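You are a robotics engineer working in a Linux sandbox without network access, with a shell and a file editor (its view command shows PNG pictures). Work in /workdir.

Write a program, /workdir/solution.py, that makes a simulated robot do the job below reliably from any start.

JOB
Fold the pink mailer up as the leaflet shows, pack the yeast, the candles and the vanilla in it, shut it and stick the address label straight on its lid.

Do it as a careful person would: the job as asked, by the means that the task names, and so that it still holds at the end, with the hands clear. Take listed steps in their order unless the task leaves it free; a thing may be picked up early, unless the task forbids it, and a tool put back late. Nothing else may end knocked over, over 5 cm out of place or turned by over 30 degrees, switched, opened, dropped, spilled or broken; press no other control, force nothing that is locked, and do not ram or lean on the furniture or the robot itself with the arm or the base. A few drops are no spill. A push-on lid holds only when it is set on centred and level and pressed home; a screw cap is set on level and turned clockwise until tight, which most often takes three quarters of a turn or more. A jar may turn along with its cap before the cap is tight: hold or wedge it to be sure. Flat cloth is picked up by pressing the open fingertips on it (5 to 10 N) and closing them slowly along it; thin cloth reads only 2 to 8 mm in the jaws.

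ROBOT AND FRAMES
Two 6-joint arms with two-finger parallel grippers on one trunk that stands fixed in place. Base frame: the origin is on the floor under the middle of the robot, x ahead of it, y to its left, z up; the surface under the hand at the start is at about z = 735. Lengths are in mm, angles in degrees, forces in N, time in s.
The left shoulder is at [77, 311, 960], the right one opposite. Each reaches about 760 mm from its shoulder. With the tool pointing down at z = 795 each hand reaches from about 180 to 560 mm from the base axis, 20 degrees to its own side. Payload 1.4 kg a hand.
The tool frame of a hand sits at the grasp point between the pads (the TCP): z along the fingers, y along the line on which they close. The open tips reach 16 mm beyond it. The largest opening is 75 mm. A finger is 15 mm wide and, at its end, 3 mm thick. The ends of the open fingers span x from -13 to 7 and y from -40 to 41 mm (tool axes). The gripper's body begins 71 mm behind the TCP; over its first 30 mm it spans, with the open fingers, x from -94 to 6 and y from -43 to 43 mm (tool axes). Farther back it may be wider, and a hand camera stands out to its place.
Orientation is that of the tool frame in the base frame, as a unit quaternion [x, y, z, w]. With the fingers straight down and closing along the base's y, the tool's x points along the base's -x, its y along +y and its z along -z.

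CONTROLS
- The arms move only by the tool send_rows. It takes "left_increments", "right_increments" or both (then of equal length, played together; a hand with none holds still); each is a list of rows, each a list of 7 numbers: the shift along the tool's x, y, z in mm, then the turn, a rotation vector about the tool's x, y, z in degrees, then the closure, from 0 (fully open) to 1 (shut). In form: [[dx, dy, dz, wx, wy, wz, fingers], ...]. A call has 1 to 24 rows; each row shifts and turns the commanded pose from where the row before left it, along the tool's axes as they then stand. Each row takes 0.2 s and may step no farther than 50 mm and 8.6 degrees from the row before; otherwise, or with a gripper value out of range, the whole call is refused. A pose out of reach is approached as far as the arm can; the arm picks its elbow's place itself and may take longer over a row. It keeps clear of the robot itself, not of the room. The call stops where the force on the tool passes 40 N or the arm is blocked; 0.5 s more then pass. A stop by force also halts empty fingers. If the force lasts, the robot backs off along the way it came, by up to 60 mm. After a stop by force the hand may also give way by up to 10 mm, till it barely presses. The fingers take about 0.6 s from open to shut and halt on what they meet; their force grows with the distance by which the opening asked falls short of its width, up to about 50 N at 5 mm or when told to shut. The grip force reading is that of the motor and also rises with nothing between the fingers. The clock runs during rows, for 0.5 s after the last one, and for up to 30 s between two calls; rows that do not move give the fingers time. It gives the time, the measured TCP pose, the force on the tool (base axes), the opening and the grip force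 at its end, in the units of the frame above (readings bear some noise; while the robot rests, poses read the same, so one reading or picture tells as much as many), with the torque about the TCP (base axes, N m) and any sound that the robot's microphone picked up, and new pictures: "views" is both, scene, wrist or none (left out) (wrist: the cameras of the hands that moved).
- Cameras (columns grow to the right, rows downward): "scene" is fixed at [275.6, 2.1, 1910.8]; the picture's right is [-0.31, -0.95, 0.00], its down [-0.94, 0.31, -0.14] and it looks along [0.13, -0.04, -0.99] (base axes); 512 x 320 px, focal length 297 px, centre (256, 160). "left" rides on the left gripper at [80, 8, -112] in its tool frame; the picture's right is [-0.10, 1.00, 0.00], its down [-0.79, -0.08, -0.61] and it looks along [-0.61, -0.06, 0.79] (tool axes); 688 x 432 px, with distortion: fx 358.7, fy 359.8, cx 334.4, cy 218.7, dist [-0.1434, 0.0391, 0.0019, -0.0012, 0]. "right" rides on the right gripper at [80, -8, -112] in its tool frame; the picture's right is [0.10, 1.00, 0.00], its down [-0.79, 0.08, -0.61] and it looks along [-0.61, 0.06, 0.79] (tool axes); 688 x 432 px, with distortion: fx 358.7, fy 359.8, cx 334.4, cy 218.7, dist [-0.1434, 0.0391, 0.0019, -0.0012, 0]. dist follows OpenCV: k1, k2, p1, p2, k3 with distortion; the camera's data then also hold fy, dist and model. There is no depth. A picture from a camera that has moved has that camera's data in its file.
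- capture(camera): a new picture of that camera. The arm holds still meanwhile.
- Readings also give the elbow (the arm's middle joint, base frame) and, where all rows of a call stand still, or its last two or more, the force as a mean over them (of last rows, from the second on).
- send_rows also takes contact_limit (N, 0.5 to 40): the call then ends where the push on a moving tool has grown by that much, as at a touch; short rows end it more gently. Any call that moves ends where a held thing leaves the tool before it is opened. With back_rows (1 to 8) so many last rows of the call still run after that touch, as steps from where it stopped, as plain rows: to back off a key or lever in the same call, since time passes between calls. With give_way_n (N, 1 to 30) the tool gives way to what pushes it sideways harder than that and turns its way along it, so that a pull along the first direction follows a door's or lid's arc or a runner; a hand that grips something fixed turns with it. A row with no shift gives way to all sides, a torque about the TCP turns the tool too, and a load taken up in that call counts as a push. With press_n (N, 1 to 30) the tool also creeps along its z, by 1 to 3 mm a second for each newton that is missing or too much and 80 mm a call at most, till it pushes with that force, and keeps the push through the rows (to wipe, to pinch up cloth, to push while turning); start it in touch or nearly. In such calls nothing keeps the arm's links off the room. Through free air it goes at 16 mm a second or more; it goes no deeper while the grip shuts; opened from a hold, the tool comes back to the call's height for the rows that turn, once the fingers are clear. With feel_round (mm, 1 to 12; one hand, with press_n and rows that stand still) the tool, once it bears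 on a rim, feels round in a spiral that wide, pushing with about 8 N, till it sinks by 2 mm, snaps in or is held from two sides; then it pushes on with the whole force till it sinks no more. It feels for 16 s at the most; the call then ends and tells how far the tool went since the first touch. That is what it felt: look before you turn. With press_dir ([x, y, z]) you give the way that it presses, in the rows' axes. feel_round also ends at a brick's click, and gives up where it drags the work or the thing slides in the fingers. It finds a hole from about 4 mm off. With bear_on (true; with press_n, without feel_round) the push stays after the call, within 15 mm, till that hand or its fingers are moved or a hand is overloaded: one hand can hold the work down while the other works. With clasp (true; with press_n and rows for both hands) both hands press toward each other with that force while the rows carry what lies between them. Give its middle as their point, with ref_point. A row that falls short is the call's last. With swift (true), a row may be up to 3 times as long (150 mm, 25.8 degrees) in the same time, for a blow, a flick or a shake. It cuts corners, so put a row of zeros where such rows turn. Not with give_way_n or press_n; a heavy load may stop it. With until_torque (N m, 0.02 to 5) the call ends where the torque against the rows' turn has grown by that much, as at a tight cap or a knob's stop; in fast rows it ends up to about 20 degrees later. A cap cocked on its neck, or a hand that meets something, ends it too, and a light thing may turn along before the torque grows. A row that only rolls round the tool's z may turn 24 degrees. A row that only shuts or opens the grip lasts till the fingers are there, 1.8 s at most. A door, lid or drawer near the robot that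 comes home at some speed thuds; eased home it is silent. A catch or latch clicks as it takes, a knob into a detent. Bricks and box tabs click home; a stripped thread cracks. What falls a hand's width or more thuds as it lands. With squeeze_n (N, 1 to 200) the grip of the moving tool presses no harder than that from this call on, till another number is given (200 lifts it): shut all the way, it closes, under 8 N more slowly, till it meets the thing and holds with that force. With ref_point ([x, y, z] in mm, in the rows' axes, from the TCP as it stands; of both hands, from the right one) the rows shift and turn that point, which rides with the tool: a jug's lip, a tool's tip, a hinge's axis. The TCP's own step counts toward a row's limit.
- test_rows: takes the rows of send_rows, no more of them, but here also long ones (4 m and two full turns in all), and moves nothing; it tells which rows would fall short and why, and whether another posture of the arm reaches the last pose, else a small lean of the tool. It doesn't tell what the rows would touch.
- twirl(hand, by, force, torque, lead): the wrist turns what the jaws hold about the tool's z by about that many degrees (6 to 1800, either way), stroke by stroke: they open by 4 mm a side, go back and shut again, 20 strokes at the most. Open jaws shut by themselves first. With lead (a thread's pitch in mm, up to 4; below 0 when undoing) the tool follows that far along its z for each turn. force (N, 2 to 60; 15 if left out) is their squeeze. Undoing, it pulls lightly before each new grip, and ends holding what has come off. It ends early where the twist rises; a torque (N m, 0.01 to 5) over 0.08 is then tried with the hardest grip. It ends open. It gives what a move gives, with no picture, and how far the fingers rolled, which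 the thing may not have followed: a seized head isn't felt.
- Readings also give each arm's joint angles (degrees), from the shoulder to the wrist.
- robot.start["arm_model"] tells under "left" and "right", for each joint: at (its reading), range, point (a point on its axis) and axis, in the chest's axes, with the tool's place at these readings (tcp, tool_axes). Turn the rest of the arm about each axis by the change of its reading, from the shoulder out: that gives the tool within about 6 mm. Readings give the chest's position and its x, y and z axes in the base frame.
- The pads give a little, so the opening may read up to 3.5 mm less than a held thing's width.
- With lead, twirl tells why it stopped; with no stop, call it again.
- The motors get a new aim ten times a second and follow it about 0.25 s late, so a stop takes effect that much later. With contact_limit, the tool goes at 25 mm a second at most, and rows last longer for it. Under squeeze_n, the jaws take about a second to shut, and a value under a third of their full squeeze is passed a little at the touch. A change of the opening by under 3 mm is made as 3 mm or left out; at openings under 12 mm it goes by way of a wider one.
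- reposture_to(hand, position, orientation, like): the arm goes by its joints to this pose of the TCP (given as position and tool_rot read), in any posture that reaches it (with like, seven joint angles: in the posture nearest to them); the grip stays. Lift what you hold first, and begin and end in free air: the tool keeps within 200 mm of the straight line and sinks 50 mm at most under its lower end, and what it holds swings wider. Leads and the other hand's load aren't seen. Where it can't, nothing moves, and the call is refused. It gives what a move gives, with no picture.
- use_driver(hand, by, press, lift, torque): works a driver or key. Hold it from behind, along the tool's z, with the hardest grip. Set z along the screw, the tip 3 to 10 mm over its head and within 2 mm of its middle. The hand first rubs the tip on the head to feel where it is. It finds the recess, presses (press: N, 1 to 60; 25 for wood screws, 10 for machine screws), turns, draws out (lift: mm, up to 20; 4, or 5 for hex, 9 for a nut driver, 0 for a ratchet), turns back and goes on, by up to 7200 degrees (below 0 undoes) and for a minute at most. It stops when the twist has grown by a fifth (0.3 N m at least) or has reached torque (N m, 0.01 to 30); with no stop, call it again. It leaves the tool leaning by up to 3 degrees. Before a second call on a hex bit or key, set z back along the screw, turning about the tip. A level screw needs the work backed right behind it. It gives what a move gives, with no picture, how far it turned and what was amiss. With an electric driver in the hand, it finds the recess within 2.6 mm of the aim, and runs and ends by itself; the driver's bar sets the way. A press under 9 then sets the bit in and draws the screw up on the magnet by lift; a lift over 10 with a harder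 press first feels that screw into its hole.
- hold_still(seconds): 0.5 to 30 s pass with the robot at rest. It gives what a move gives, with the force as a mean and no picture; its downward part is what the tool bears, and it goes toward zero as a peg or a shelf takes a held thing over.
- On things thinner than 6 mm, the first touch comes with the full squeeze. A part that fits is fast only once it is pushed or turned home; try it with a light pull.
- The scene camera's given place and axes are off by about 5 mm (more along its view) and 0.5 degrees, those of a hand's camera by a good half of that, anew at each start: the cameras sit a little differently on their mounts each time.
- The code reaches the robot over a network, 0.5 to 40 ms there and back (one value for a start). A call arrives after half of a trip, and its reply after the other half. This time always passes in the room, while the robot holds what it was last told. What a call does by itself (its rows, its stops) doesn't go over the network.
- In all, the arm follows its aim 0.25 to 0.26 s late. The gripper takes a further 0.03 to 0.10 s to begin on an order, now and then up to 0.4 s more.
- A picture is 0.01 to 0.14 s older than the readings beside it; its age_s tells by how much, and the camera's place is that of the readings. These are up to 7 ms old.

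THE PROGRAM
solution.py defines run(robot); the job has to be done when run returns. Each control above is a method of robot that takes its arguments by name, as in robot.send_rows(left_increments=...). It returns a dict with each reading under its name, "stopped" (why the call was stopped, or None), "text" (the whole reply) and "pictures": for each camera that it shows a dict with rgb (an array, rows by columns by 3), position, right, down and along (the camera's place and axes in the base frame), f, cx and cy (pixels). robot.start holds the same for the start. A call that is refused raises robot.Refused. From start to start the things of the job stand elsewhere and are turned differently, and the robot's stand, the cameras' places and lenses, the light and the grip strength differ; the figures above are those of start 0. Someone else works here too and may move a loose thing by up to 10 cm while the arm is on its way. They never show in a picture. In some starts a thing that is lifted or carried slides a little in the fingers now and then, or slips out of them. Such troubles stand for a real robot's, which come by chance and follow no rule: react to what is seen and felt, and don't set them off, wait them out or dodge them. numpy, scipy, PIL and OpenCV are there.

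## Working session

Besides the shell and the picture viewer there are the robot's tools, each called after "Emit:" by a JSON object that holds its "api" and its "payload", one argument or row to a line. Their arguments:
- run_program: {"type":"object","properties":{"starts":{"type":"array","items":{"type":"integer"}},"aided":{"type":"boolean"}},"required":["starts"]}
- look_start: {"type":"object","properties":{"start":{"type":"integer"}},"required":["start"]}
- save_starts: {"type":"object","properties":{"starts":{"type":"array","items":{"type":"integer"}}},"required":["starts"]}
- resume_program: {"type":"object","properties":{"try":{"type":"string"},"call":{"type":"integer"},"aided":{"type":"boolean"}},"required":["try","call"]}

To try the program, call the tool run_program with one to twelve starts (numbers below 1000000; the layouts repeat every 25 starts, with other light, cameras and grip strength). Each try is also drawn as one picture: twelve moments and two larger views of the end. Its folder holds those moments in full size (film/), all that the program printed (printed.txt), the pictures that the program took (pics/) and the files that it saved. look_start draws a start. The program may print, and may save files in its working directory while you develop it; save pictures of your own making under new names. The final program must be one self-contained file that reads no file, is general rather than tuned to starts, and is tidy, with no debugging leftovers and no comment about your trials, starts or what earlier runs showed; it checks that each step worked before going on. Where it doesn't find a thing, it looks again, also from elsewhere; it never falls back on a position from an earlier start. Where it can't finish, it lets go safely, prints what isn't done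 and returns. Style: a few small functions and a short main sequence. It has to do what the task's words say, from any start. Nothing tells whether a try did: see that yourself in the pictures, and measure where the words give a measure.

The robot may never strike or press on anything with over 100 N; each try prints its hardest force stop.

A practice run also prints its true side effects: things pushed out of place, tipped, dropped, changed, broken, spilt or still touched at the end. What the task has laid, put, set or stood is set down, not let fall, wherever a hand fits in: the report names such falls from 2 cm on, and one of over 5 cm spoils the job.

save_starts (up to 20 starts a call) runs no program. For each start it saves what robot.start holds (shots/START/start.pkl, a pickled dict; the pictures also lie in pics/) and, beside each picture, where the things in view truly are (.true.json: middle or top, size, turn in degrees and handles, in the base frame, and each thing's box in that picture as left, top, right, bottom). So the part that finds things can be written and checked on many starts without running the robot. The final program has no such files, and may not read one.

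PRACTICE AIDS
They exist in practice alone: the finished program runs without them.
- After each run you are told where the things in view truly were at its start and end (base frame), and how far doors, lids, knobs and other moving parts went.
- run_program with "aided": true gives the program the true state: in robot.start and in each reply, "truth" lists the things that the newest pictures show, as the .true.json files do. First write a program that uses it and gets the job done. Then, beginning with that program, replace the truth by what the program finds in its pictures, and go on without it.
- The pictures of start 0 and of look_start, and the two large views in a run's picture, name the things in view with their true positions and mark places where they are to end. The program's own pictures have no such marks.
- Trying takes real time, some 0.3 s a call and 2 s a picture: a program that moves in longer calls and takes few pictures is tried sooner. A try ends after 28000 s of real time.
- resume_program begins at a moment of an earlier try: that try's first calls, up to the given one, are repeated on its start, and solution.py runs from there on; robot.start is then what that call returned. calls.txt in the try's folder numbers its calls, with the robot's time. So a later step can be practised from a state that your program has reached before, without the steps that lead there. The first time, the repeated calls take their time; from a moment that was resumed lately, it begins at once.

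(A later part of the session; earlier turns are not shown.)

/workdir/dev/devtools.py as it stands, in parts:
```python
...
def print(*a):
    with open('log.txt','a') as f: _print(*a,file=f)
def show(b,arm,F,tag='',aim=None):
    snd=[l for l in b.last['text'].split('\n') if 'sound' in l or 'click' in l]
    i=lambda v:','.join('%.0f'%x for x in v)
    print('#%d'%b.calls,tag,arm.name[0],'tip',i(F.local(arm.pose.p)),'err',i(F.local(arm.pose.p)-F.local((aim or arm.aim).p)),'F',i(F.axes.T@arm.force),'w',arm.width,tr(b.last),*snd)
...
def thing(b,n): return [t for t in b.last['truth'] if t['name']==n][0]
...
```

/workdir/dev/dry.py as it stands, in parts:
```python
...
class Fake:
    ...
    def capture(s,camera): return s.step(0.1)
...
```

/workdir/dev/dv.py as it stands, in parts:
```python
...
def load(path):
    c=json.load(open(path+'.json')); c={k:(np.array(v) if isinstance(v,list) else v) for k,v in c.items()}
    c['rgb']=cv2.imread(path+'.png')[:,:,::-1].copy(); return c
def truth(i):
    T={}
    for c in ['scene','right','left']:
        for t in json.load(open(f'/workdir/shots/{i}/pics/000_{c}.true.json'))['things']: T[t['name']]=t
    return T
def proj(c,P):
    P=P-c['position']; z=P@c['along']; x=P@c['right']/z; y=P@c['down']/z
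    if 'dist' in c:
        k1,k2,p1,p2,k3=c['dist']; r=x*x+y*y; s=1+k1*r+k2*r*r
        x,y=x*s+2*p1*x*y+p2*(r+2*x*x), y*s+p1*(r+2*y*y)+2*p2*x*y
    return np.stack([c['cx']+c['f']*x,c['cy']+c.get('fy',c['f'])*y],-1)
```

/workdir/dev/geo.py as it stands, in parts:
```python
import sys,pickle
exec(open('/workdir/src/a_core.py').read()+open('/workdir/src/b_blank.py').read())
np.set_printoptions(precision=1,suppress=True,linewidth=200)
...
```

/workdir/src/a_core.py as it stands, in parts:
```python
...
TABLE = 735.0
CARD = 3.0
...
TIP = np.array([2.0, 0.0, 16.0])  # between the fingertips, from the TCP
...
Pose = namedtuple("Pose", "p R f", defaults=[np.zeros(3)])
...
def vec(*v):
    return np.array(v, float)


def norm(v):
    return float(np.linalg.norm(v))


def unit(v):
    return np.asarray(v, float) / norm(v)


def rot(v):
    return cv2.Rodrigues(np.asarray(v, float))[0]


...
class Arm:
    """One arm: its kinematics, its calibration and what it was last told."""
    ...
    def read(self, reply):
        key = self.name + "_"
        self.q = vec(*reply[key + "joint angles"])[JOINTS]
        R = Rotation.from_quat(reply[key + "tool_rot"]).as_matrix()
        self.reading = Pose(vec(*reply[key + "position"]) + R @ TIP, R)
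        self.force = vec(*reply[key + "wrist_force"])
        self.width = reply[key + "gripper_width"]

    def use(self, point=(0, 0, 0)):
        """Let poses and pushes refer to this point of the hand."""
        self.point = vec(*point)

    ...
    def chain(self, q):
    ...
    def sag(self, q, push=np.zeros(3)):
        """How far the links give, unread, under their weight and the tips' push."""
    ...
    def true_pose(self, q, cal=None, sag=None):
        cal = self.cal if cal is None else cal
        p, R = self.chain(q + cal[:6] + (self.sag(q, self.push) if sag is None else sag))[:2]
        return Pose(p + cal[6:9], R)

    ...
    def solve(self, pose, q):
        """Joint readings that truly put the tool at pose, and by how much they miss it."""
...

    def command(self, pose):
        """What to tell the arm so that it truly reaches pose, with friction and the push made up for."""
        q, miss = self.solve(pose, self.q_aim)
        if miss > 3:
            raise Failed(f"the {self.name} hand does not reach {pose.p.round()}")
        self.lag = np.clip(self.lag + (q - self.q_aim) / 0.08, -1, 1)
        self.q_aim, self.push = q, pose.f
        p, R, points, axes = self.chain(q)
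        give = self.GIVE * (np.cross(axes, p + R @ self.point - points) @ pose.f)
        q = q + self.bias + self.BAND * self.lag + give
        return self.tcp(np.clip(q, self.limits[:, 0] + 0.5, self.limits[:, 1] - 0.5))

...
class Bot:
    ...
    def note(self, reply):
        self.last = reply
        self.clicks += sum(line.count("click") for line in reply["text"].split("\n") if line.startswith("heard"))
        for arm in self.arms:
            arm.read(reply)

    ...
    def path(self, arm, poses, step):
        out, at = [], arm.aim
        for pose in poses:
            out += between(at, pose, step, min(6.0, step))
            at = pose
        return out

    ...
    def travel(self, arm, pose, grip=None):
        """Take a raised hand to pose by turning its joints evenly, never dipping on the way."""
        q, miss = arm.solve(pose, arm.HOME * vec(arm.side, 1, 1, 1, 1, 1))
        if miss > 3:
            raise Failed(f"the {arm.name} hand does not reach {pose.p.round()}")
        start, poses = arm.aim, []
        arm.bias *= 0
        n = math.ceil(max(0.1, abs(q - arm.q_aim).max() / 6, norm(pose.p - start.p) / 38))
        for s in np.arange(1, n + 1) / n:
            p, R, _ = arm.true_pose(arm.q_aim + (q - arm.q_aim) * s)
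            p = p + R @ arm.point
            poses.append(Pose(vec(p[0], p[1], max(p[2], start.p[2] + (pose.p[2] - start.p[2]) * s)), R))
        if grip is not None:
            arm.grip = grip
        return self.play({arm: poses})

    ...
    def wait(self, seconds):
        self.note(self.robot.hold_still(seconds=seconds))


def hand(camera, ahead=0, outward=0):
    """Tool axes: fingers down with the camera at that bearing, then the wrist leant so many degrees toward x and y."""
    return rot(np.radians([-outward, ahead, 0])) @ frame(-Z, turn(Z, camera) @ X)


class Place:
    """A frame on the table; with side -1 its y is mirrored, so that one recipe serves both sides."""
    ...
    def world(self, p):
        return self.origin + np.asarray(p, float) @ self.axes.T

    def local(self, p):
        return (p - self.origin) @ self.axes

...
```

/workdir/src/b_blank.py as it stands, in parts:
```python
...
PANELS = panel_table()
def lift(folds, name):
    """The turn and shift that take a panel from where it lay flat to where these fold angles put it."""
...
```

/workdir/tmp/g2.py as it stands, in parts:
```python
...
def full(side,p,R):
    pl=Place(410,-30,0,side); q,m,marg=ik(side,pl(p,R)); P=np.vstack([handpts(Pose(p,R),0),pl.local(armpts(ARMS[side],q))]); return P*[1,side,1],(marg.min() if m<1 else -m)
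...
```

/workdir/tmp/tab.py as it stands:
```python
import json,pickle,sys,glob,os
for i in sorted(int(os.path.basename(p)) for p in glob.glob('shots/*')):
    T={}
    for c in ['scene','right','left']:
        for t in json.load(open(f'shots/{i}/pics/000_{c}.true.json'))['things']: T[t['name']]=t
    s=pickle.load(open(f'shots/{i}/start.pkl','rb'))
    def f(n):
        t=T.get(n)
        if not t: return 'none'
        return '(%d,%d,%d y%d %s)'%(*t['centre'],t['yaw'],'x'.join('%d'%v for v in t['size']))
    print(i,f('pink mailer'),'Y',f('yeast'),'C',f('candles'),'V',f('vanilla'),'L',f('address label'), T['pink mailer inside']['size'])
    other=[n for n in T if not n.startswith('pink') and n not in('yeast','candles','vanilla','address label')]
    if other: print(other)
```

```bash
cd /workdir; python3 tmp/tab.py | cut -c1-210; ls runs | tail -60 | tr '\n' ' '; cat runs/074_start17/calls.txt | tail -3; python3 -c "
import json
print(json.dumps(json.load(open('shots/17/pics/000_scene.true.json')))[:2500])"
```

```text
0 (450,-136,736 y-52 196x123x3) Y (465,204,745 y171 50x75x20) C (534,195,744 y-178 42x85x18) V (336,235,744 y178 46x66x18) L (385,-446,810 y-125 60x85x0) [152.0, 96.0]
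1 (391,-69,736 y-83 196x123x3) Y (578,170,745 y99 50x75x20) C (449,262,744 y11 42x85x18) V (396,413,744 y-90 46x66x18) L (490,-453,810 y-80 60x85x0) [152.0, 96.0]
['label feeder']
2 (309,-169,736 y-77 196x123x3) Y (358,117,745 y114 50x75x20) C (503,75,744 y116 42x85x18) V (468,225,744 y-129 46x66x18) L (524,-518,810 y-114 60x85x0) [152.0, 96.0]
3 (382,5,736 y-113 196x123x3) Y (298,354,745 y163 50x75x20) C (481,305,744 y-7 42x85x18) V (388,366,744 y167 46x66x18) L (472,-430,810 y-69 60x85x0) [152.0, 96.0]
['label feeder']
4 (399,-134,736 y-99 196x123x3) Y (363,223,745 y1 50x75x20) C (603,79,744 y158 42x85x18) V (546,172,744 y-99 46x66x18) L (614,-447,810 y-73 60x85x0) [152.0, 96.0]
5 (363,-24,736 y-100 196x123x3) Y (548,262,745 y13 50x75x20) C (566,140,744 y83 42x85x18) V (385,369,744 y170 46x66x18) L (566,-453,810 y-100 60x85x0) [152.0, 96.0]
6 (383,-192,736 y-83 196x123x3) Y (295,108,745 y147 50x75x20) C (421,176,744 y-90 42x85x18) V (507,62,744 y-38 46x66x18) L (539,-505,810 y-95 60x85x0) [152.0, 96.0]
7 (452,-126,736 y-113 196x123x3) Y (469,168,745 y-178 50x75x20) C (558,294,744 y99 42x85x18) V (409,275,744 y-66 46x66x18) L (447,-478,810 y-94 60x85x0) [152.0, 96.0]
['label feeder']
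8 (411,-176,736 y-78 196x123x3) Y (304,128,745 y-82 50x75x20) C (416,163,744 y112 42x85x18) V (461,253,744 y-14 46x66x18) L (552,-428,810 y-102 60x85x0) [152.0, 96.0]
9 (382,-182,736 y-76 196x123x3) Y (300,159,745 y-30 50x75x20) C (451,85,744 y-122 42x85x18) V (473,313,744 y-58 46x66x18) L (469,-546,810 y-69 60x85x0) [152.0, 96.0]
10 (457,-227,736 y28 196x123x3) Y (320,173,745 y-141 50x75x20) C (419,194,744 y1 42x85x18) V (576,197,744 y154 46x66x18) L (385,-492,810 y-118 60x85x0) [152.0, 96.0]
11 (397,-89,736 y-116 196x123x3) Y (420,229,745 y170 50x75x20) C (587,216,744 y68 42x85x18) V (386,410,744 y-99 46x66x18) L (536,-382,810 y-97 60x85x0) [152.0, 96.0]
['label feeder']
12 (447,-50,736 y119 196x123x3) Y (507,299,745 y-166 50x75x20) C (430,240,744 y-8 42x85x18) V (379,360,744 y115 46x66x18) L (318,-480,810 y-104 60x85x0) [152.0, 96.0]
['label feeder']
13 (372,-216,736 y-63 196x123x3) Y (324,123,745 y178 50x75x20) C (503,85,744 y140 42x85x18) V (411,217,744 y141 46x66x18) L (526,-568,810 y-94 60x85x0) [152.0, 96.0]
14 (420,-182,736 y-102 196x123x3) Y (336,168,745 y-173 50x75x20) C (621,150,744 y-17 42x85x18) V (368,313,744 y-98 46x66x18) L (408,-504,810 y-72 60x85x0) [152.0, 96.0]
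15 (435,-192,736 y-109 196x123x3) Y (372,35,745 y122 50x75x20) C (534,110,744 y-85 42x85x18) V (481,240,744 y100 46x66x18) L (518,-521,810 y-88 60x85x0) [152.0, 96.0]
16 (423,-97,736 y-66 196x123x3) Y (325,271,745 y148 50x75x20) C (470,403,744 y-42 42x85x18) V (480,281,744 y-64 46x66x18) L (447,-411,810 y-126 60x85x0) [152.0, 96.0]
['label feeder']
17 (386,-38,736 y-91 196x123x3) Y (507,184,745 y140 50x75x20) C (479,285,744 y82 42x85x18) V (474,392,744 y102 46x66x18) L (432,-404,810 y-98 60x85x0) [152.0, 96.0]
['label feeder']
18 (317,-53,736 y-97 196x123x3) Y (418,411,745 y-24 50x75x20) C (462,224,744 y106 42x85x18) V (319,394,744 y-59 46x66x18) L (466,-380,810 y-80 60x85x0) [152.0, 96.0]
19 (394,-218,736 y-94 196x123x3) Y (445,95,745 y78 50x75x20) C (570,93,744 y107 42x85x18) V (394,261,744 y-10 46x66x18) L (608,-491,810 y-68 60x85x0) [152.0, 96.0]
20 (342,-192,736 y-112 196x123x3) Y (298,50,745 y-136 50x75x20) C (451,266,744 y44 42x85x18) V (283,217,744 y24 46x66x18) L (473,-581,810 y-92 60x85x0) [152.0, 96.0]
21 (421,-56,736 y-98 196x123x3) Y (366,287,745 y-111 50x75x20) C (562,166,744 y-168 42x85x18) V (502,378,744 y163 46x66x18) L (392,-428,810 y-68 60x85x0) [152.0, 96.0]
22 (303,-134,736 y-104 196x123x3) Y (331,208,745 y154 50x75x20) C (554,47,744 y-40 42x85x18) V (438,194,744 y15 46x66x18) L (448,-524,810 y-112 60x85x0) [152.0, 96.0]
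23 (410,-183,736 y-104 196x123x3) Y (331,130,745 y25 50x75x20) C (594,62,744 y-138 42x85x18) V (476,150,744 y-73 46x66x18) L (566,-504,810 y-70 60x85x0) [152.0, 96.0]
24 (341,-194,736 y-97 196x123x3) Y (484,104,745 y-133 50x75x20) C (503,339,744 y47 42x85x18) V (477,223,744 y-43 46x66x18) L (464,-554,810 y-53 60x85x0) [152.0, 96.0]
015_start17 016_start17 017_start17 018_start17 019_start17 020_start17 021_start17 022_start17 023_start17 024_start17 025_start17 026_start17 027_start17 028_start17 029_start17 030_start17 031_start17 032_start17 033_start17 034_start17 035_start17 036_start17 037_start17 038_start17 039_start17 040_start17 041_start17 042_start17 043_start17 044_start17 045_start17 046_start17 047_start17 048_start17 049_start17 050_start17 051_start17 052_start17 053_start17 054_start17 055_start17 056_start17 057_start17 058_start17 059_start17 060_start17 061_start17 062_start17 063_start17 064_start17 065_start17 066_start17 067_start17 068_start17 069_start17 070_start17 071_start17 072_start17 073_start17 074_start17 401 746.2 s hold_still
402 749.4 s send_rows
403 749.5 s capture
{"time_s": 0.0, "things": [{"name": "pink mailer", "centre": [386.0, -38.0, 736.0], "size": [196.0, 123.0, 3.0], "yaw": -91.0, "tilt": 0, "foot_top_z": [735.0, 738.0], "box": [195, 170, 277, 228]}, {"name": "yeast", "centre": [507.0, 184.0, 745.0], "size": [50.0, 75.0, 20.0], "yaw": 140.0, "tilt": 0, "foot_top_z": [735.0, 755.0], "box": [150, 126, 182, 158]}, {"name": "pink mailer inside", "top": [390.0, -38.0, 738.0], "size": [152.0, 96.0], "yaw": -91.0}, {"name": "candles", "centre": [479.0, 285.0, 744.0], "size": [42.0, 85.0, 18.0], "yaw": 82.0, "tilt": 0, "foot_top_z": [735.0, 753.0], "box": [114, 131, 137, 162]}, {"name": "vanilla", "centre": [474.0, 392.0, 744.0], "size":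 [46.0, 66.0, 18.0], "yaw": 102.0, "tilt": 0, "foot_top_z": [735.0, 753.0], "box": [80, 129, 90, 154]}, {"name": "address label", "centre": [432.0, -404.0, 810.0], "size": [60.0, 85.0, 0.0], "yaw": -98.0, "tilt": 0, "foot_top_z": [809.0, 811.0], "box": [369, 178, 400, 217]}, {"name": "pink mailer left inner wall", "centre": [389.0, 170.0, 736.0], "handles": [[389.0, 196.0, 736.0]], "moves": "turns", "axis": [1.0, -0.01, 0.0], "pivot": [388.0, 136.0, 736.0], "now": 0.0, "shut_open": [90.0, 0.0], "box": [143, 163, 179, 207]}, {"name": "pink mailer left wall top", "centre": [388.0, 133.0, 736.0], "moves": "turns", "axis": [1.0, -0.01, 0.0], "pivot": [388.0, 129.0, 736.0], "now": 0.0, "shut_open": [90.0, 0.0], "box": [167, 166, 181, 208]}, {"name": "pink mailer left outer wall", "centre": [388.0, 95.0, 736.0], "moves": "turns", "axis": [1.0, -0.01, 0.0], "pivot": [387.0, 60.0, 736.0], "now": 0.0, "shut_open": [90.0, 0.0], "box": [169, 165, 206, 214]}, {"name": "pink mailer left front ear", "centre": [293.0, 86.0, 736.0], "handles": [[297.0, 107.0, 736.0]], "moves": "turns", "axis": [1.0, -0.01, 0.0], "pivot": [290.0, 58.0, 736.0], "now": -0.0, "shut_open": [90.0, 0.0], "box": [170, 211, 196, 239]}, {"name": "pink mailer left back ear", "centre": [482.0, 83.0, 736.0], "handles": [[478.0, 105.0, 736.0]], "moves": "turns", "axis": [1.0, -0.01, 0.0], "pivot": [484.0, 55.0, 736.0], "now": 0.0, "shut_open": [90.0, 0.0], "box": [188, 147, 213, 169]}, {"name": "label feeder", "centre": [472.0, -409.0, 772.0], "size": [120.0, 118.0, 75.0], "yaw": -98.0, "tilt": 0, "foot_top_z": [735.0, 810.0], "box": [354, 155, 416, 215]}, {"name": "pink mailer left lid wing", "centre": [578.0, 72.0, 736.0], "handles": [[591.0, 98.0, 736.0]], "moves": "turns", "axis": [1.0, -0.01, 0.0], "pivot": [576.0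, 46.0, 736
```

View /workdir/shots/17/pics/000_scene.png

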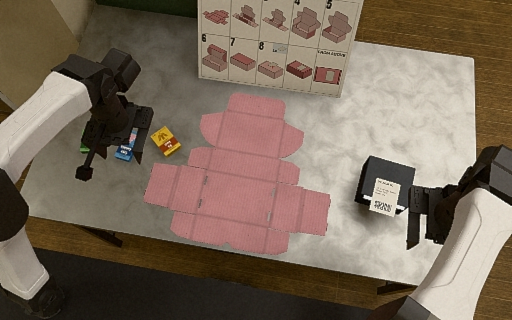

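```bash
cd /workdir; python3 - <<'E'
import cv2,numpy as np,sys
sys.path.insert(0,'dev'); from dv import *
ims=[]
for s in range(25):
    T=truth(s)
    for cam in('left','right'):
        c=load(f'shots/{s}/pics/000_{cam}')
        for n in('yeast','candles','vanilla','address label'):
            P=np.array(T[n]['centre'])
            if (P-c['position'])@c['along']<0.75*np.linalg.norm(P-c['position']): continue
            u,v=proj(c,P).astype(int)
            if 70<u<618 and 70<v<300: ims.append((n,cv2.resize(c['rgb'][v-70:v+70,u-70:u+70,::-1],(190,190))))
print(len(ims))
rows=[]
for n in('yeast','candles','vanilla','address label'):
    L=[i for k,i in ims if k==n][:7]; print(n,len(L)); L+=[ims[0][1]*0]*(7-len(L)); rows.append(np.hstack(L))
cv2.imwrite('tmp/a.png',np.vstack(rows))
E
```

```text
88
yeast 7
candles 7
vanilla 7
address label 7
```

View /workdir/tmp/a.png

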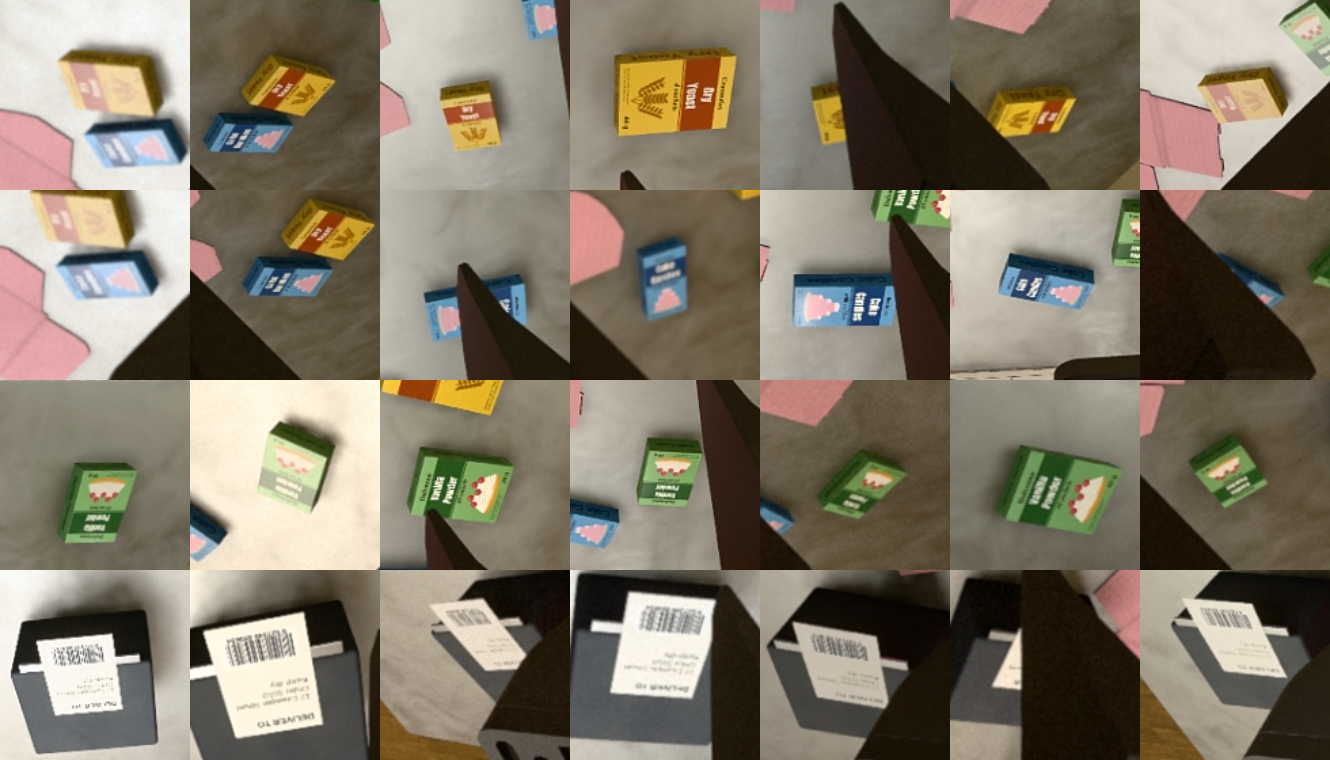

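```bash
cd /workdir; cat > tmp/col.py <<'E'
import cv2,numpy as np,sys
sys.path.insert(0,'dev'); from dv import *
def rz(a): a=np.radians(a); return np.array([[np.cos(a),-np.sin(a),0],[np.sin(a),np.cos(a),0],[0,0,1]])
I=np.zeros((700,1400,3),'u1'); COL={'yeast':(0,255,255),'candles':(255,100,0),'vanilla':(0,255,0),'address label':(255,255,255),'pink mailer':(200,150,255),'table':(120,120,120)}
rng=np.random.default_rng(0); B={}
for s in range(25):
    T=truth(s)
    for cam in('scene','left','right'):
        c=load(f'shots/{s}/pics/000_{cam}'); r=cv2.GaussianBlur(c['rgb'].astype('f4'),(0,0),.7)
        for n in COL:
            if n=='table': P=np.c_[rng.uniform(320,660,200),rng.uniform(-600,400,200),np.full(200,735)]
            else:
                t=T[n]; P=np.c_[rng.uniform(-.45,.45,(60,2))*t['size'][:2],np.full(60,t['size'][2]/2)]@rz(t['yaw']).T+t['centre']
            V=P-c['position']; uv=proj(c,P).round().astype(int); ok=(V@c['along']>.62*np.linalg.norm(V,axis=1))&(uv>=0).all(1)&(uv<r.shape[1::-1]).all(1)
            p=r[uv[ok,1],uv[ok,0]]
            if not len(p): continue
            B.setdefault((n,cam=='scene'),[]).append(np.percentile(p.max(1),70))
            p=p[p.max(1)>60]; S=p.sum(1)+60
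            a=(p[:,0]+p[:,2]-2*p[:,1])/S; b=(p[:,0]-p[:,2])/S*1.73
            for x,y in zip(a,b):
                u,v=int(350+x*500)+700*(cam!='scene'),int(450-y*450)
                if 0<=v<700 and 0<=u<1400: I[v,u]=COL[n]
for o in(0,700):
    for k in np.arange(-.6,.61,.2): cv2.putText(I,'%.1f'%k,(int(340+k*500)+o,690),0,.4,(255,255,255)); cv2.putText(I,'%.1f'%k,(o,int(450-k*450)),0,.4,(255,255,255))
cv2.imwrite('tmp/a.png',cv2.dilate(I,np.ones((2,2))))
for k,v in B.items(): print(k,np.percentile(v,[0,10,25,50,75,100]).round())
E
python3 tmp/col.py
```

```text
('yeast', True) [ 50. 151. 185. 202. 220. 255.]
('candles', True) [ 45. 105. 153. 159. 174. 215.]
('vanilla', True) [ 24.  71. 145. 157. 176. 243.]
('address label', True) [192. 224. 241. 246. 251. 254.]
('pink mailer', True) [170. 183. 201. 214. 234. 250.]
('table', True) [181. 189. 203. 214. 232. 250.]
('yeast', False) [ 71. 121. 178. 206. 222. 255.]
('candles', False) [ 30.  85. 129. 167. 193. 243.]
('vanilla', False) [ 35. 122. 137. 160. 202. 255.]
('table', False) [178. 201. 208. 221. 234. 255.]
('address label', False) [ 31. 161. 197. 234. 249. 255.]
('pink mailer', False) [185. 201. 208. 224. 236. 255.]
```

View /workdir/tmp/a.png

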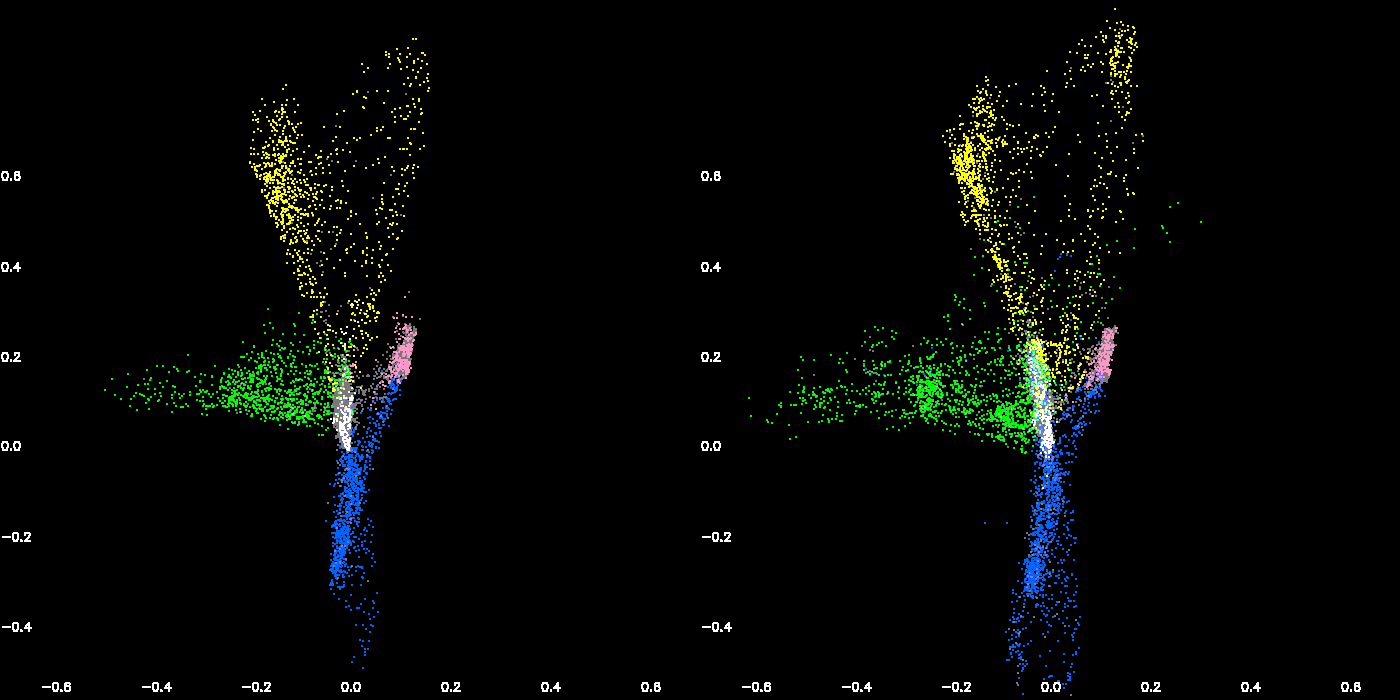

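```bash
cd /workdir; cat > src/c_see.py <<'E'


def corners(xs, ys, zs):
    return np.array([(x, y, z) for x in xs for y in ys for z in zs], float)


def hulls(arm):
    """Point clouds whose convex hulls cover an arm: its fingers, palm, camera, wrist and two long links."""
    p, R, _ = arm.pose
    gap = arm.width / 2
    hand_parts = [corners((-100, 8), (-49, 49), (-68, -100)), corners((-80, -8), (-36, 36), (-100, -260)), corners((0, 100), (-26, 26), (-112, -152))]
    for side in (1, -1):
        finger = np.vstack([corners((-11, 8), (gap - 4, gap + 7), (4,)), corners((-100, 8), (gap - 4, gap + 32), (-68,))])
        hand_parts.append(finger * vec(1, side, 1))
    joints, cube = arm.chain(arm.q + arm.cal[:6])[2] + arm.cal[6:9], corners(*[(-48, 48)] * 3)
    links = [np.vstack([a + cube, b + cube]) for a, b in zip(joints[1:5], joints[2:6])]
    return [p + (part - arm.point) @ R.T for part in hand_parts] + links


class View:
    """An undistorted picture: how much each pixel looks like each colour, and which pixels the arms leave free."""

    def __init__(self, picture, arms, carrier=None):
        self.lens = np.array([[picture["f"], 0, picture["cx"]], [0, picture.get("fy", picture["f"]), picture["cy"]], [0, 0, 1]])
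        rgb = cv2.undistort(np.asarray(picture["rgb"], np.float32), self.lens, vec(*picture.get("dist", [0] * 5)))
        r, g, b = cv2.split(cv2.GaussianBlur(rgb, (0, 0), 0.7))
        self.light = total = r + g + b + 60
        rosy, warm = (r + b - 2 * g) / total, (r - b) / total
        self.tints = {
            "pink": np.minimum(rosy - 0.045, 0.26 - warm) / 0.06,
            "yellow": (warm - 0.165) / 0.1,
            "blue": (-0.012 - warm) / 0.05,
            "green": np.minimum(-0.075 - rosy, 0.24 - warm) / 0.07,
            "white": (total / cv2.dilate(total, np.ones((81, 81))) - 0.66) / 0.25,
        }
        self.position, self.axes = picture["position"], np.stack([picture[k] for k in ("right", "down", "along")], 1)
        self.carrier = carrier
        if carrier:
            self.q, self.sag = carrier.q, carrier.sag(carrier.q, carrier.push)
            self.rest = carrier.reading.p - carrier.chain(carrier.q)[0]
            self.mount(carrier.cal)
        parts = [part for arm in arms for part in hulls(arm) if ((part - self.position) @ self.axes[:, 2]).min() > 20]
        self.free = 1 - fill(total.shape, self.outlines(parts))

    def mount(self, cal):
        """Put a hand's camera where this calibration of its arm has it."""
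        p, R, _ = self.carrier.true_pose(self.q, cal, self.sag)
        self.position = p + self.rest + R @ (self.carrier.mount[0] + cal[9:12])
        self.axes = R @ rot(np.radians(cal[12:15])) @ self.carrier.mount[1]

    def project(self, points):
        pixels = (points - self.position) @ self.axes
        return pixels[:, :2] / np.maximum(pixels[:, 2:], 20) * self.lens.diagonal()[:2] + self.lens[:2, 2]

    def outlines(self, faces):
        return [self.project(face) for face in faces]

    def evidence(self, colour):
        return np.clip(self.tints[colour], -1, 1) * self.free

    def from_above(self, image, corner, step, size):
        """The image laid on the level plane through corner, with x along its rows; also the map from pixels to it."""
        H = self.lens @ self.axes.T @ np.stack([step * X, step * Y, corner - self.position], 1)
        return cv2.warpPerspective(image, H, (size, size), flags=cv2.INTER_LINEAR | cv2.WARP_INVERSE_MAP), np.linalg.inv(H)

    def edges(self, outlines, colour, reach):
        """Find the colour's edge near points of a silhouette: their weights on its corners, normals, edge pixels and count."""
        points, blends, normals, first = np.vstack(outlines), [], [], 0
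        for outline in outlines:
            for i, j in zip(range(len(outline)), np.roll(range(len(outline)), -1)):
                (du, dv), length = outline[j] - outline[i], norm(outline[j] - outline[i])
                shares = np.arange(3, min(length, 2000) - 2, 3) / max(length, 1)
                blend = np.zeros((len(shares), len(points)))
                blend[:, first + i], blend[:, first + j] = 1 - shares, shares
                normal = vec(dv, -du) / max(length, 1)
                blends.append(blend)
                normals += [normal * np.sign(normal @ (outline[i] - outline.mean(0)))] * len(shares)
            first += len(outline)
        blends, normals = np.vstack(blends), np.reshape(normals, (-1, 2))

        def profile(image, offsets):
            u, v = ((blends @ points)[:, None] + normals[:, None] * offsets[:, None]).T
            return map_coordinates(image, [v, u], order=1).T

        covered = profile(fill(self.free.shape, outlines), vec(2, 4)).max(1) > 0.1
        shown = ~covered & (profile(self.free, vec(-3, 0, 3)).min(1) > 0.9)
        blends, normals, offsets = blends[shown], normals[shown], np.arange(-reach - 3, reach + 3.1)
        tint, free = (np.lib.stride_tricks.sliding_window_view(profile(m, offsets), 7, 1) for m in (self.tints[colour], self.free))
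        inner, outer = tint[..., :2].mean(2), tint[..., 5:].mean(2)
        drop = (tint[..., 2] - tint[..., 4]) * (inner > 0) * (outer < 0) * (free.min(2) > 0.9)
        best = np.arange(len(drop)), (drop * np.exp(-(offsets[3:-3] / reach) ** 2)).argmax(1)
        seen = drop[best] > 0.25
        filled = np.clip((tint[best] - outer[best][:, None]) / np.maximum(inner - outer, 0.1)[best][:, None], 0, 1)
        offset = offsets[best[1]] + filled.sum(1) - 0.5
        return blends[seen], normals[seen], (blends @ points + normals * offset[:, None])[seen], len(seen)


def fill(shape, outlines):
    mask = np.zeros(shape, np.float32)
    for outline in outlines:
        cv2.fillConvexPoly(mask, cv2.convexHull(np.int32(np.clip(outline, -5e3, 5e3) * 16)), 1, shift=4)
    return mask


def search(view, colour, shape, near, reach, headings, height=0, rim=12):
    """Slide a thing's silhouette over the picture: its best place within reach of near, and how well it matches there."""
    radius = max(np.hypot(*face[:, :2].T).max() + face[:, 2].max() - height for face in shape(view.position, Place(0, 0, 0))[0:0] or [np.zeros((1, 3))])
E
echo
```

```text
(no output)
```

```bash
cd /workdir; python3 - <<'E'
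s=open('src/c_see.py').read()
s=s[:s.index('def search(')]+'''class Block:
    """A cuboid of one colour. Its state is x, y and the heading of its length."""

    def __init__(self, colour, length, width, bottom, top):
        self.colour, self.length, self.width, self.top, self.state = colour, length, width, top, np.zeros(3)
        points = corners((-length / 2, length / 2), (-width / 2, width / 2), (bottom, top))
        self.faces = points[np.array([(1, 3, 7, 5), (0, 1, 3, 2), (4, 5, 7, 6), (0, 1, 5, 4), (2, 3, 7, 6)])]

    @property
    def place(self):
        return Place(*self.state[:3])

    def outlines(self, view, state):
        return view.outlines(Place(*state).world(self.faces))


class Mailer(Block):
    """The mailer. Its state goes on with the angle of each fold."""

    FOLDS = list(PANELS)[1:]

    def __init__(self):
        self.colour, self.top, self.state = "pink", CARD, np.zeros(3 + len(self.FOLDS))

    def __getitem__(self, name):
        return self.state[3 + self.FOLDS.index(name)]

    def __setitem__(self, name, angle):
        self.state[3 + self.FOLDS.index(name)] = angle

    def outlines(self, view, state):
        place, folds, faces = Place(*state[:3]), dict(zip(self.FOLDS, state[3:])), []
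        for name, panel in PANELS.items():
            R, t = lift(folds, name)
            shown = CARD * ((place.local(view.position) - t) @ R[:, 2] > 0)
            faces.append(place.world(np.array(panel[3]) @ R.T[:2] + shown * R[:, 2] + t))
        return view.outlines(faces)


def search(view, thing, near, reach, headings, step=3.0):
    """Slide a thing's silhouette over the picture and put it where it matches best; gives that match, up to 1."""
    half = round((reach + 330) / step)
    corner = vec(*near, TABLE + thing.top) - half * step * (X + Y)
    evidence, to_plane = view.from_above(view.evidence(thing.colour), corner, step, 2 * half)
    best, span = -1, round(reach / step)
    for heading in headings:
        state = np.r_[near, heading, thing.state[3:]]
        body = fill(evidence.shape, [cv2.perspectiveTransform(o[None], to_plane)[0] for o in thing.outlines(view, state)])
        rim = cv2.dilate(body, cv2.getStructuringElement(cv2.MORPH_ELLIPSE, (9, 9))) - body
        u, v, w, h = cv2.boundingRect(np.uint8(body + rim))
        pattern = (body / body.sum() - rim / rim.sum())[v:v + h, u:u + w] / 2
        scores = cv2.matchTemplate(np.pad(evidence, span)[v:v + h + 2 * span, u:u + w + 2 * span], pattern, cv2.TM_CCORR)
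        _, score, _, at = cv2.minMaxLoc(scores)
        if score > best:
            best, found = score, np.r_[near + (vec(*at) - span) * step, state[2:]]
    thing.state = found
    return best


def fit(scene, colour, start, spread, reaches, noise=1.0, extra=lambda x: []):
    """Adjust numbers, each expected within its spread, till the outlines that scene gives for them lie on the colour's edges.

    Also gives the share of those outlines that do so in the end.
    """
    x, free = start.copy(), np.nonzero(spread)[0]
    for reach in reaches:
        edges = [view.edges(outlines, colour, reach) for view, outlines in scene(x)]

        def misses(x):
            gaps = [((blends @ np.vstack(outlines) - found) * normals).sum(1) for (_, outlines), (blends, normals, found, _) in zip(scene(x), edges)]
            return np.r_[np.concatenate(gaps) / noise, extra(x), (x - start)[free] / spread[free]]

        now, count = misses(x), sum(len(edge[0]) for edge in edges)
        J = np.stack([misses(x + 0.01 * e) - now for e in np.eye(len(x))[free]], 1) / 0.01
        step, weights = np.zeros(len(free)), np.ones(len(now))
        for _ in range(8):
            gaps = (now + J @ step)[:count] * noise
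            weights[:count] = 1 / (1 + (gaps / max(0.7, reach / 5)) ** 2)
            step = -np.linalg.solve(J.T @ (J * weights[:, None]), J.T @ (now * weights))
        x[free] += step
    return x, (abs(gaps) < 2).sum() / max(30, sum(edge[3] for edge in edges))


def refine(thing, views, spread=(10, 10, 5), reaches=(10, 5, 3, 3)):
    """Fit a thing's silhouette to these views; gives the share of it that agrees with them."""
    thing.state, share = fit(lambda x: [(view, thing.outlines(view, x)) for view in views], thing.colour, thing.state, vec(*spread), reaches)
    return share
'''
open('src/c_see.py','w').write(s)
E
cat > dev/off.py <<'E'
import sys,pickle,time,json
for f in 'a_core b_blank c_see'.split(): exec(compile(open(f'/workdir/src/{f}.py').read(),f,'exec'))
np.set_printoptions(precision=1,suppress=True,linewidth=200)
def truth(i):
    T={}
    for c in ['scene','right','left']:
        for t in json.load(open(f'/workdir/shots/{i}/pics/000_{c}.true.json'))['things']: T[t['name']]=t
    return T
def wrap(a,m=360): return (a+m/2)%m-m/2
E
cat > tmp/t1.py <<'E'
exec(open('dev/off.py').read())
for s in range(25):
    st=pickle.load(open(f'shots/{s}/start.pkl','rb')); T=truth(s); arms=[Arm(n,st) for n in('left','right')]
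    t0=time.time(); v=View(st['pictures']['scene'],arms); o=[]
    for n,th,near,reach,H,m in(('pink mailer',Mailer(),(400,-100),250,range(0,360,6),360),('yeast',Block('yellow',75,50,0,20),(450,200),330,range(0,180,10),180),('candles',Block('blue',85,42,0,18),(450,200),330,range(0,180,10),180),('vanilla',Block('green',66,46,0,18),(450,200),330,range(0,180,10),180),('address label',Block('white',85,60,75,75),(470,-470),250,range(-90,90,10),180)):
        sc=search(v,th,vec(*near),reach,H); sh=refine(th,[v],[10,10,5]+[0]*(len(th.state)-3),(4,3,3)); t=T[n]
        o.append('%.2f %.2f %3.0f %3.0f %4.1f'%(sc,sh,*(th.state[:2]-t['centre'][:2]),wrap(th.state[2]-t['yaw']-90,m)))
    print('%2d'%s,' | '.join(o),'%.1f'%(time.time()-t0))
E
python3 tmp/t1.py
```

```text
 0 0.55 1.00 -12   6 -0.4 | 0.70 1.00 -10   4 -0.4 | 0.61 0.91  -9   6 -2.2 | 0.64 1.00 -10   6  0.9 | 0.48 0.67 -11   2 -1.9 0.7
 1 0.75 1.00   3   2 -0.5 | 0.80 1.00   3  -2  0.8 | 0.24 0.00 -269 -56 79.0 | 0.41 0.57   4  -4 -1.9 | 0.51 0.64   5   5 -1.1 0.6
 2 0.55 0.86   4  -2  0.4 | 0.83 1.00   0  -3 -1.1 | 0.70 1.00   3  -1  1.6 | 0.60 1.00  -0  -1 -0.8 | 0.76 0.91   7  -6  0.7 0.7
 3 0.82 0.99  -2  -3 -0.7 | 0.69 0.93  -0  -3 -0.9 | 0.51 0.70   0  -5  0.6 | 0.21 0.00 -130  65 13.0 | 0.33 0.87  -5  -4 -3.7 0.6
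 4 0.44 1.00  -7   6 -0.7 | 0.41 0.53 -169 -90 43.6 | 0.60 1.00  -3   5 -1.6 | 0.32 0.47  -3   6 -7.9 | 0.51 0.55  -2   4 -3.6 0.6
 5 0.42 1.00   6   5 -1.3 | 0.49 0.51 -348 -341 -23.0 | 0.25 0.00 -188 -219  7.0 | 0.25 0.00 -13 -451 -80.0 | 0.60 0.79  10  -3 -1.3 0.6
 6 0.69 0.99  -1   4  0.3 | 0.79 1.00  -1   4  0.6 | 0.66 1.00  -2   4  0.4 | 0.49 0.77  -2   4  0.0 | 0.31 0.20 -263 227 -84.8 0.7
 7 0.76 0.99  -6  -5  0.2 | 0.76 1.00  -7  -7 -1.7 | 0.61 0.87  -3  -7 -0.4 | 0.62 0.90  -7  -8  4.3 | 0.51 0.56  -3  -3 -5.1 0.9
 8 0.42 0.97  -0   4 -0.3 | 0.84 1.00   3   4 -0.6 | 0.74 1.00   5   4  0.0 | 0.55 1.00   5   2  1.7 | 0.71 0.97  -2   0  0.7 0.9
 9 0.48 0.97   7  14  0.8 | 0.75 1.00   4  14  1.5 | 0.72 1.00   3  15 -0.1 | 0.63 0.93   3  16 -0.2 | 0.49 0.71   8  16 -0.2 0.7
10 0.54 0.94  23   1  0.2 | 0.83 1.00  21   2  0.2 | 0.66 1.00  24   0  0.5 | 0.64 0.90  27   3 -2.5 | 0.39 0.45 -96 -189 -61.3 0.5
11 0.73 0.93   0   1 -0.5 | 0.42 0.30 -215 -220 -81.0 | 0.65 1.00   3  -1  1.1 | 0.21 0.00 -71 -90  9.0 | 0.73 0.89  -1   0 -1.2 0.5
12 0.73 0.95  -4   4 -0.1 | 0.29 0.41 -330 -266 -38.1 | 0.44 0.50  -1   1  6.4 | 0.33 0.13  -2   3  4.2 | 0.29 0.41 401 -162 13.9 0.5
13 0.37 1.00   9   4  0.4 | 0.34 0.17 171 295 -88.0 | 0.37 0.57  11   6  5.5 | 0.24 0.00  57 -263 -51.0 | 0.51 0.53  10   1 -5.2 0.5
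14 0.31 0.95  -4   7  0.4 | 0.44 0.30 -126 -145 -7.3 | 0.24 0.00 -312 -67 -73.0 | 0.25 0.00 -80 -218 -82.0 | 0.41 0.53 -143 -152 73.6 0.5
15 0.58 1.00   9  -4 -0.6 | 0.72 0.90   8  -2 -1.7 | 0.56 0.93   9  -2 -4.1 | 0.57 0.77  10  -3  0.6 | 0.42 0.40  23   5 88.4 0.5
16 0.84 1.00   4   2  0.2 | 0.40 0.50 -103 -392 32.6 | 0.24 0.00 -62 -242 -48.0 | 0.22 0.00 -81 -117 -26.0 | 0.70 0.90   5   0 -1.2 0.5
17 0.86 0.99  -1   1  0.8 | 0.74 1.00  -3   3 -0.6 | 0.29 0.17 -29 -19 89.5 | 0.17 0.00 -105 -45 78.0 | 0.65 0.94   4   1  0.5 0.9
18 0.47 0.92  12  19  0.4 | 0.61 0.87  10  20 -3.3 | 0.29 0.00 -252 -309 74.0 | 0.24 0.00   2 -407 -31.0 | 0.53 0.71  12  22 -1.1 0.7
19 0.48 0.99  -9  14 -0.3 | 0.35 0.39 -184 -45 -78.5 | 0.28 0.60  -1  11  1.6 | 0.22 0.00 -130 -133 10.0 | 0.51 0.50 -10  15 -2.2 0.6
20 0.52 0.98   4   1 -0.3 | 0.75 1.00   5   1 -1.4 | 0.67 0.93   7  -1 -0.7 | 0.62 0.80   6  -3 -2.6 | 0.47 0.20   6   2  1.4 0.9
21 0.57 0.98  15   7  0.7 | 0.47 0.62 -84 -288 -68.9 | 0.56 0.90  14   8 -1.6 | 0.23 0.00   5 -493 -83.0 | 0.50 0.67  16   6 -0.7 0.9
22 0.47 0.89  -0   2 -1.1 | 0.48 0.38 -151 -123 27.4 | 0.58 1.00   3   0  0.6 | 0.23 0.00 -75 -75 75.0 | 0.67 0.91   3  -5  0.3 0.9
23 0.56 0.99   3   6 -0.1 | 0.79 1.00   2   6 -1.1 | 0.67 1.00   3   8 -1.3 | 0.59 0.97   3   6  0.8 | 0.47 0.60   5   5 -1.7 0.9
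24 0.50 0.99   8   6 -0.6 | 0.81 1.00  11   6 -0.8 | 0.70 1.00  14   8  1.9 | 0.65 0.93  12   6  1.5 | 0.44 0.56  15   2  1.7 0.9
```

```bash
cd /workdir; cat > src/c2_look.py <<'E'


SIGHT = unit((-0.3, 0, 0.95))  # a hand camera's line of sight just over the fingertips, in tool axes
FINGERTIPS = np.array([(4, 38.5, 0), (4, -38.5, 0)])  # the corners of the open tips that it sees, from TIP
POSTURES = [(180, -15, 0), (180, -29, 15), (180, -10, 45), (220, -25, 40), (255, 0, 40), (180, -40, 0),
            (135, -20, 30), (90, 0, 35), (90, -20, 20), (90, -40, 0), (90, 0, 5)]


def see(bot, arm=None):
    """A new view from the scene camera, or from this arm's."""
    name = arm.name if arm else "scene"
    bot.note(bot.robot.capture(camera=name))
    return View(bot.last["pictures"][name], bot.arms, arm)


def see_from(bot, arm, target, R, distances):
    """A view of target from the first of these distances at which the open hand can take the axes R."""
    arm.use()
    for distance in distances:
        pose = Pose(target - R @ (arm.mount[0] + distance * SIGHT), R)
        if pose.p[2] > target[2] + 60 and arm.reaches(pose):
            bot.travel(arm, pose, grip=0)
            bot.wait(0.5)
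            return see(bot, arm)


def fingertip(view, point):
    """The pixel at which a dark fingertip ends, looked for near where this point should show."""
    u, v = np.int32(view.project(point[None])[0])
    window = cv2.resize(view.light[v - 22:v + 26, u - 24:u + 24], None, fx=4, fy=4, interpolation=cv2.INTER_CUBIC)
    dark, bright = np.percentile(window, 3), np.median(window[:40])
    parts = cv2.connectedComponents(np.uint8(window < (dark + bright) / 2))[1]
    if bright < dark + 120 or not parts[-1].any():
        return np.full(2, np.nan)
    rows, columns = np.nonzero(parts == np.bincount(parts[-1][parts[-1] > 0]).argmax())
    top = np.sort(rows)[min(12, len(rows) - 1)]
    return (vec(columns[rows < top + 12].mean(), top) + 0.5) / 4 - 0.5 + (u - 24, v - 22)


def adjust(arm, views, box):
    """Fit the arm's calibration to its views of the mailer and of its own fingertips; gives how well they then agree."""

    def tips(view, cal):
        p, R, _ = arm.true_pose(view.q, cal, view.sag)
        return p + view.rest + FINGERTIPS @ R.T

    def scene(cal):
        for view in views:
            view.mount(cal)
        return [(view, box.outlines(view, box.state)) for view in views]

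    def tips_off(cal):
        return np.nan_to_num(views[0].project(tips(views[0], cal)) - seen).ravel() / 0.7

    seen = np.ma.median(np.ma.masked_invalid([[fingertip(view, tip) for tip in tips(view, arm.cal)] for view in views]), 0).filled(np.nan)
    spread = np.repeat((3, 3, 15, 2.5, 0.3), 3)
    cal, share = fit(scene, "pink", np.zeros(15), spread, (60, 45, 30, 20, 12, 8, 8), 11, tips_off)
    if share > 0.6:
        arm.cal = cal
    return share
E
python3 - <<'E'
s=open('/workdir/src/a_core.py').read()
s=s.replace('''    def command(self, pose):''','''    def posture(self, pose):
        return self.solve(pose, self.HOME * vec(self.side, 1, 1, 1, 1, 1))

    def reaches(self, pose):
        """Whether the arm gets there with some room in its joints, and with camera and wrist clear of the trunk."""
        q, miss = self.posture(pose)
        p, R = self.chain(q)[:2]
        nearest = min((p + R @ spot)[0] - size for spot, size in (((0, 0, 0), 45), ((82, 0, -132), 20), ((-46, 0, -245), 35)))
        return miss < 1 and nearest > 165 and (abs(q - self.limits.T) > 7).all()

    def command(self, pose):''')
s=s.replace("q, miss = arm.solve(pose, arm.HOME * vec(arm.side, 1, 1, 1, 1, 1))","q, miss = arm.posture(pose)")
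open('/workdir/src/a_core.py','w').write(s)
E
sed -i "s/'a_core b_blank c_see'/'a_core b_blank c_see c2_look'/" dev/off.py
cat > tmp/t2.py <<'E'
exec(open('dev/off.py').read())
np.set_printoptions(precision=2)
for run in('005_start17','005_start1'):
    st,log=pickle.load(open(f'runs/{run}/cal.pkl','rb')); m=[t for t in st['truth'] if t['name']=='pink mailer'][0]
    box=Mailer(); box.state[:3]=[*m['centre'][:2],m['yaw']+90]
    for h in('left','right'):
      ref=None
      for sub in(slice(0,22),slice(0,5),slice(5,10),slice(10,20)):
        arms=[Arm(n,st) for n in('left','right')]; a=arms[h=='right']; views=[]
        for l in [l for l in log if l[0]==h][sub]:
            for b in arms: b.read(l[3])
            views.append(View(l[3]['pictures'][h],arms,a))
        t0=time.time(); sh=adjust(a,views,box)
        P=[Place(0,0,0,a.side)((400,60,20),hand(*p)) for p in POSTURES]
        if ref is None: ref=[a.posture(p)[0] for p in P]; rp=[a.true_pose(q).p for q in ref]
        print(run,h,len(views),'%.2f'%sh,a.cal,'%.1f s'%(time.time()-t0),'dev %.1f'%max(norm(a.true_pose(q).p-p) for q,p in zip(ref,rp)))
E
python3 tmp/t2.py
```

```text
005_start17 left 22 0.80 [ 0.59 -1.28  0.48  2.58  1.35  1.82 13.3   0.38 -1.69 -1.93 -0.96  6.15 -0.29  0.15 -0.14] 5.5 s dev 0.0
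005_start17 left 5 0.83 [ 0.32 -1.87  1.17  2.43  1.42  1.5  13.12 -3.27 -2.77 -1.98 -0.72  6.29 -0.2   0.12 -0.07] 1.3 s dev 1.9
005_start17 left 5 0.88 [ 0.49 -1.06  0.4   2.71  1.1   1.77 14.38  1.11 -0.21 -1.79 -0.63  6.49 -0.17  0.01 -0.07] 0.9 s dev 1.5
005_start17 left 10 0.74 [ 0.36 -1.08  0.52  2.37  1.38  1.7  11.32 -1.32 -0.26 -1.97 -0.7   6.04 -0.2   0.19 -0.08] 2.7 s dev 1.4
005_start17 right 22 0.86 [-0.03 -1.    0.55 -0.99  1.26  0.32 -2.15  3.43  1.88 -2.8  -0.48  5.24  0.05  0.05 -0.03] 5.2 s dev 0.0
005_start17 right 5 0.87 [-0.15 -0.9   0.76 -1.09  1.16  0.22 -1.27  4.23  3.77 -2.91 -0.33  5.32  0.1   0.05  0.04] 1.4 s dev 1.1
005_start17 right 5 0.97 [ 0.25 -1.42  0.29 -0.53  1.31  0.35 -1.46  1.72 -1.47 -2.92 -0.58  5.52  0.02  0.01 -0.01] 1.4 s dev 1.7
005_start17 right 10 0.87 [-0.15 -1.28  0.44 -0.64  1.24  0.14 -2.91  4.08 -0.07 -3.   -0.38  5.38  0.09  0.07  0.02] 2.9 s dev 0.6
005_start1 left 22 0.77 [-1.28 -1.13 -0.33  3.2  -2.77  0.29  6.94  1.56 -6.93 -0.8  -0.23  1.99 -0.1   0.15 -0.04] 6.4 s dev 0.0
005_start1 left 5 0.89 [-1.45 -1.69  0.53  2.55 -2.79 -0.15  6.04  0.28 -7.25 -1.14 -0.39  2.33 -0.15  0.18 -0.04] 1.4 s dev 2.9
005_start1 left 5 0.90 [-1.26 -0.59 -0.65  3.27 -2.28  0.42  5.19 -0.04 -2.65 -0.98  0.09  2.86  0.03  0.02  0.03] 1.5 s dev 3.0
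005_start1 left 10 0.83 [-1.49 -1.18  0.18  2.61 -2.85  0.04  6.31  0.02 -5.95 -0.76 -0.16  2.05 -0.08  0.12 -0.03] 2.8 s dev 1.7
005_start1 right 22 0.80 [ 0.44 -1.24  1.05  3.01 -0.68  0.99 19.2  -5.05 -2.08 -7.48  0.41  7.72  0.19  0.15  0.11] 5.5 s dev 0.0
005_start1 right 5 0.85 [ 0.26 -1.76  1.41  3.02 -0.57  0.62 19.02 -3.19 -4.18 -7.13  0.05  7.9   0.06 -0.04  0.04] 1.6 s dev 0.6
005_start1 right 5 0.89 [ 0.17 -0.69  1.48  2.49 -0.46  0.8  20.19 -2.41  4.48 -7.23  0.26  7.82  0.14  0.02  0.07] 1.3 s dev 3.4
005_start1 right 10 0.84 [ 0.57 -1.26  1.43  2.65 -0.6   1.17 19.85 -6.08 -0.86 -7.65  0.01  7.67  0.04  0.22  0.05] 3.2 s dev 1.8
```

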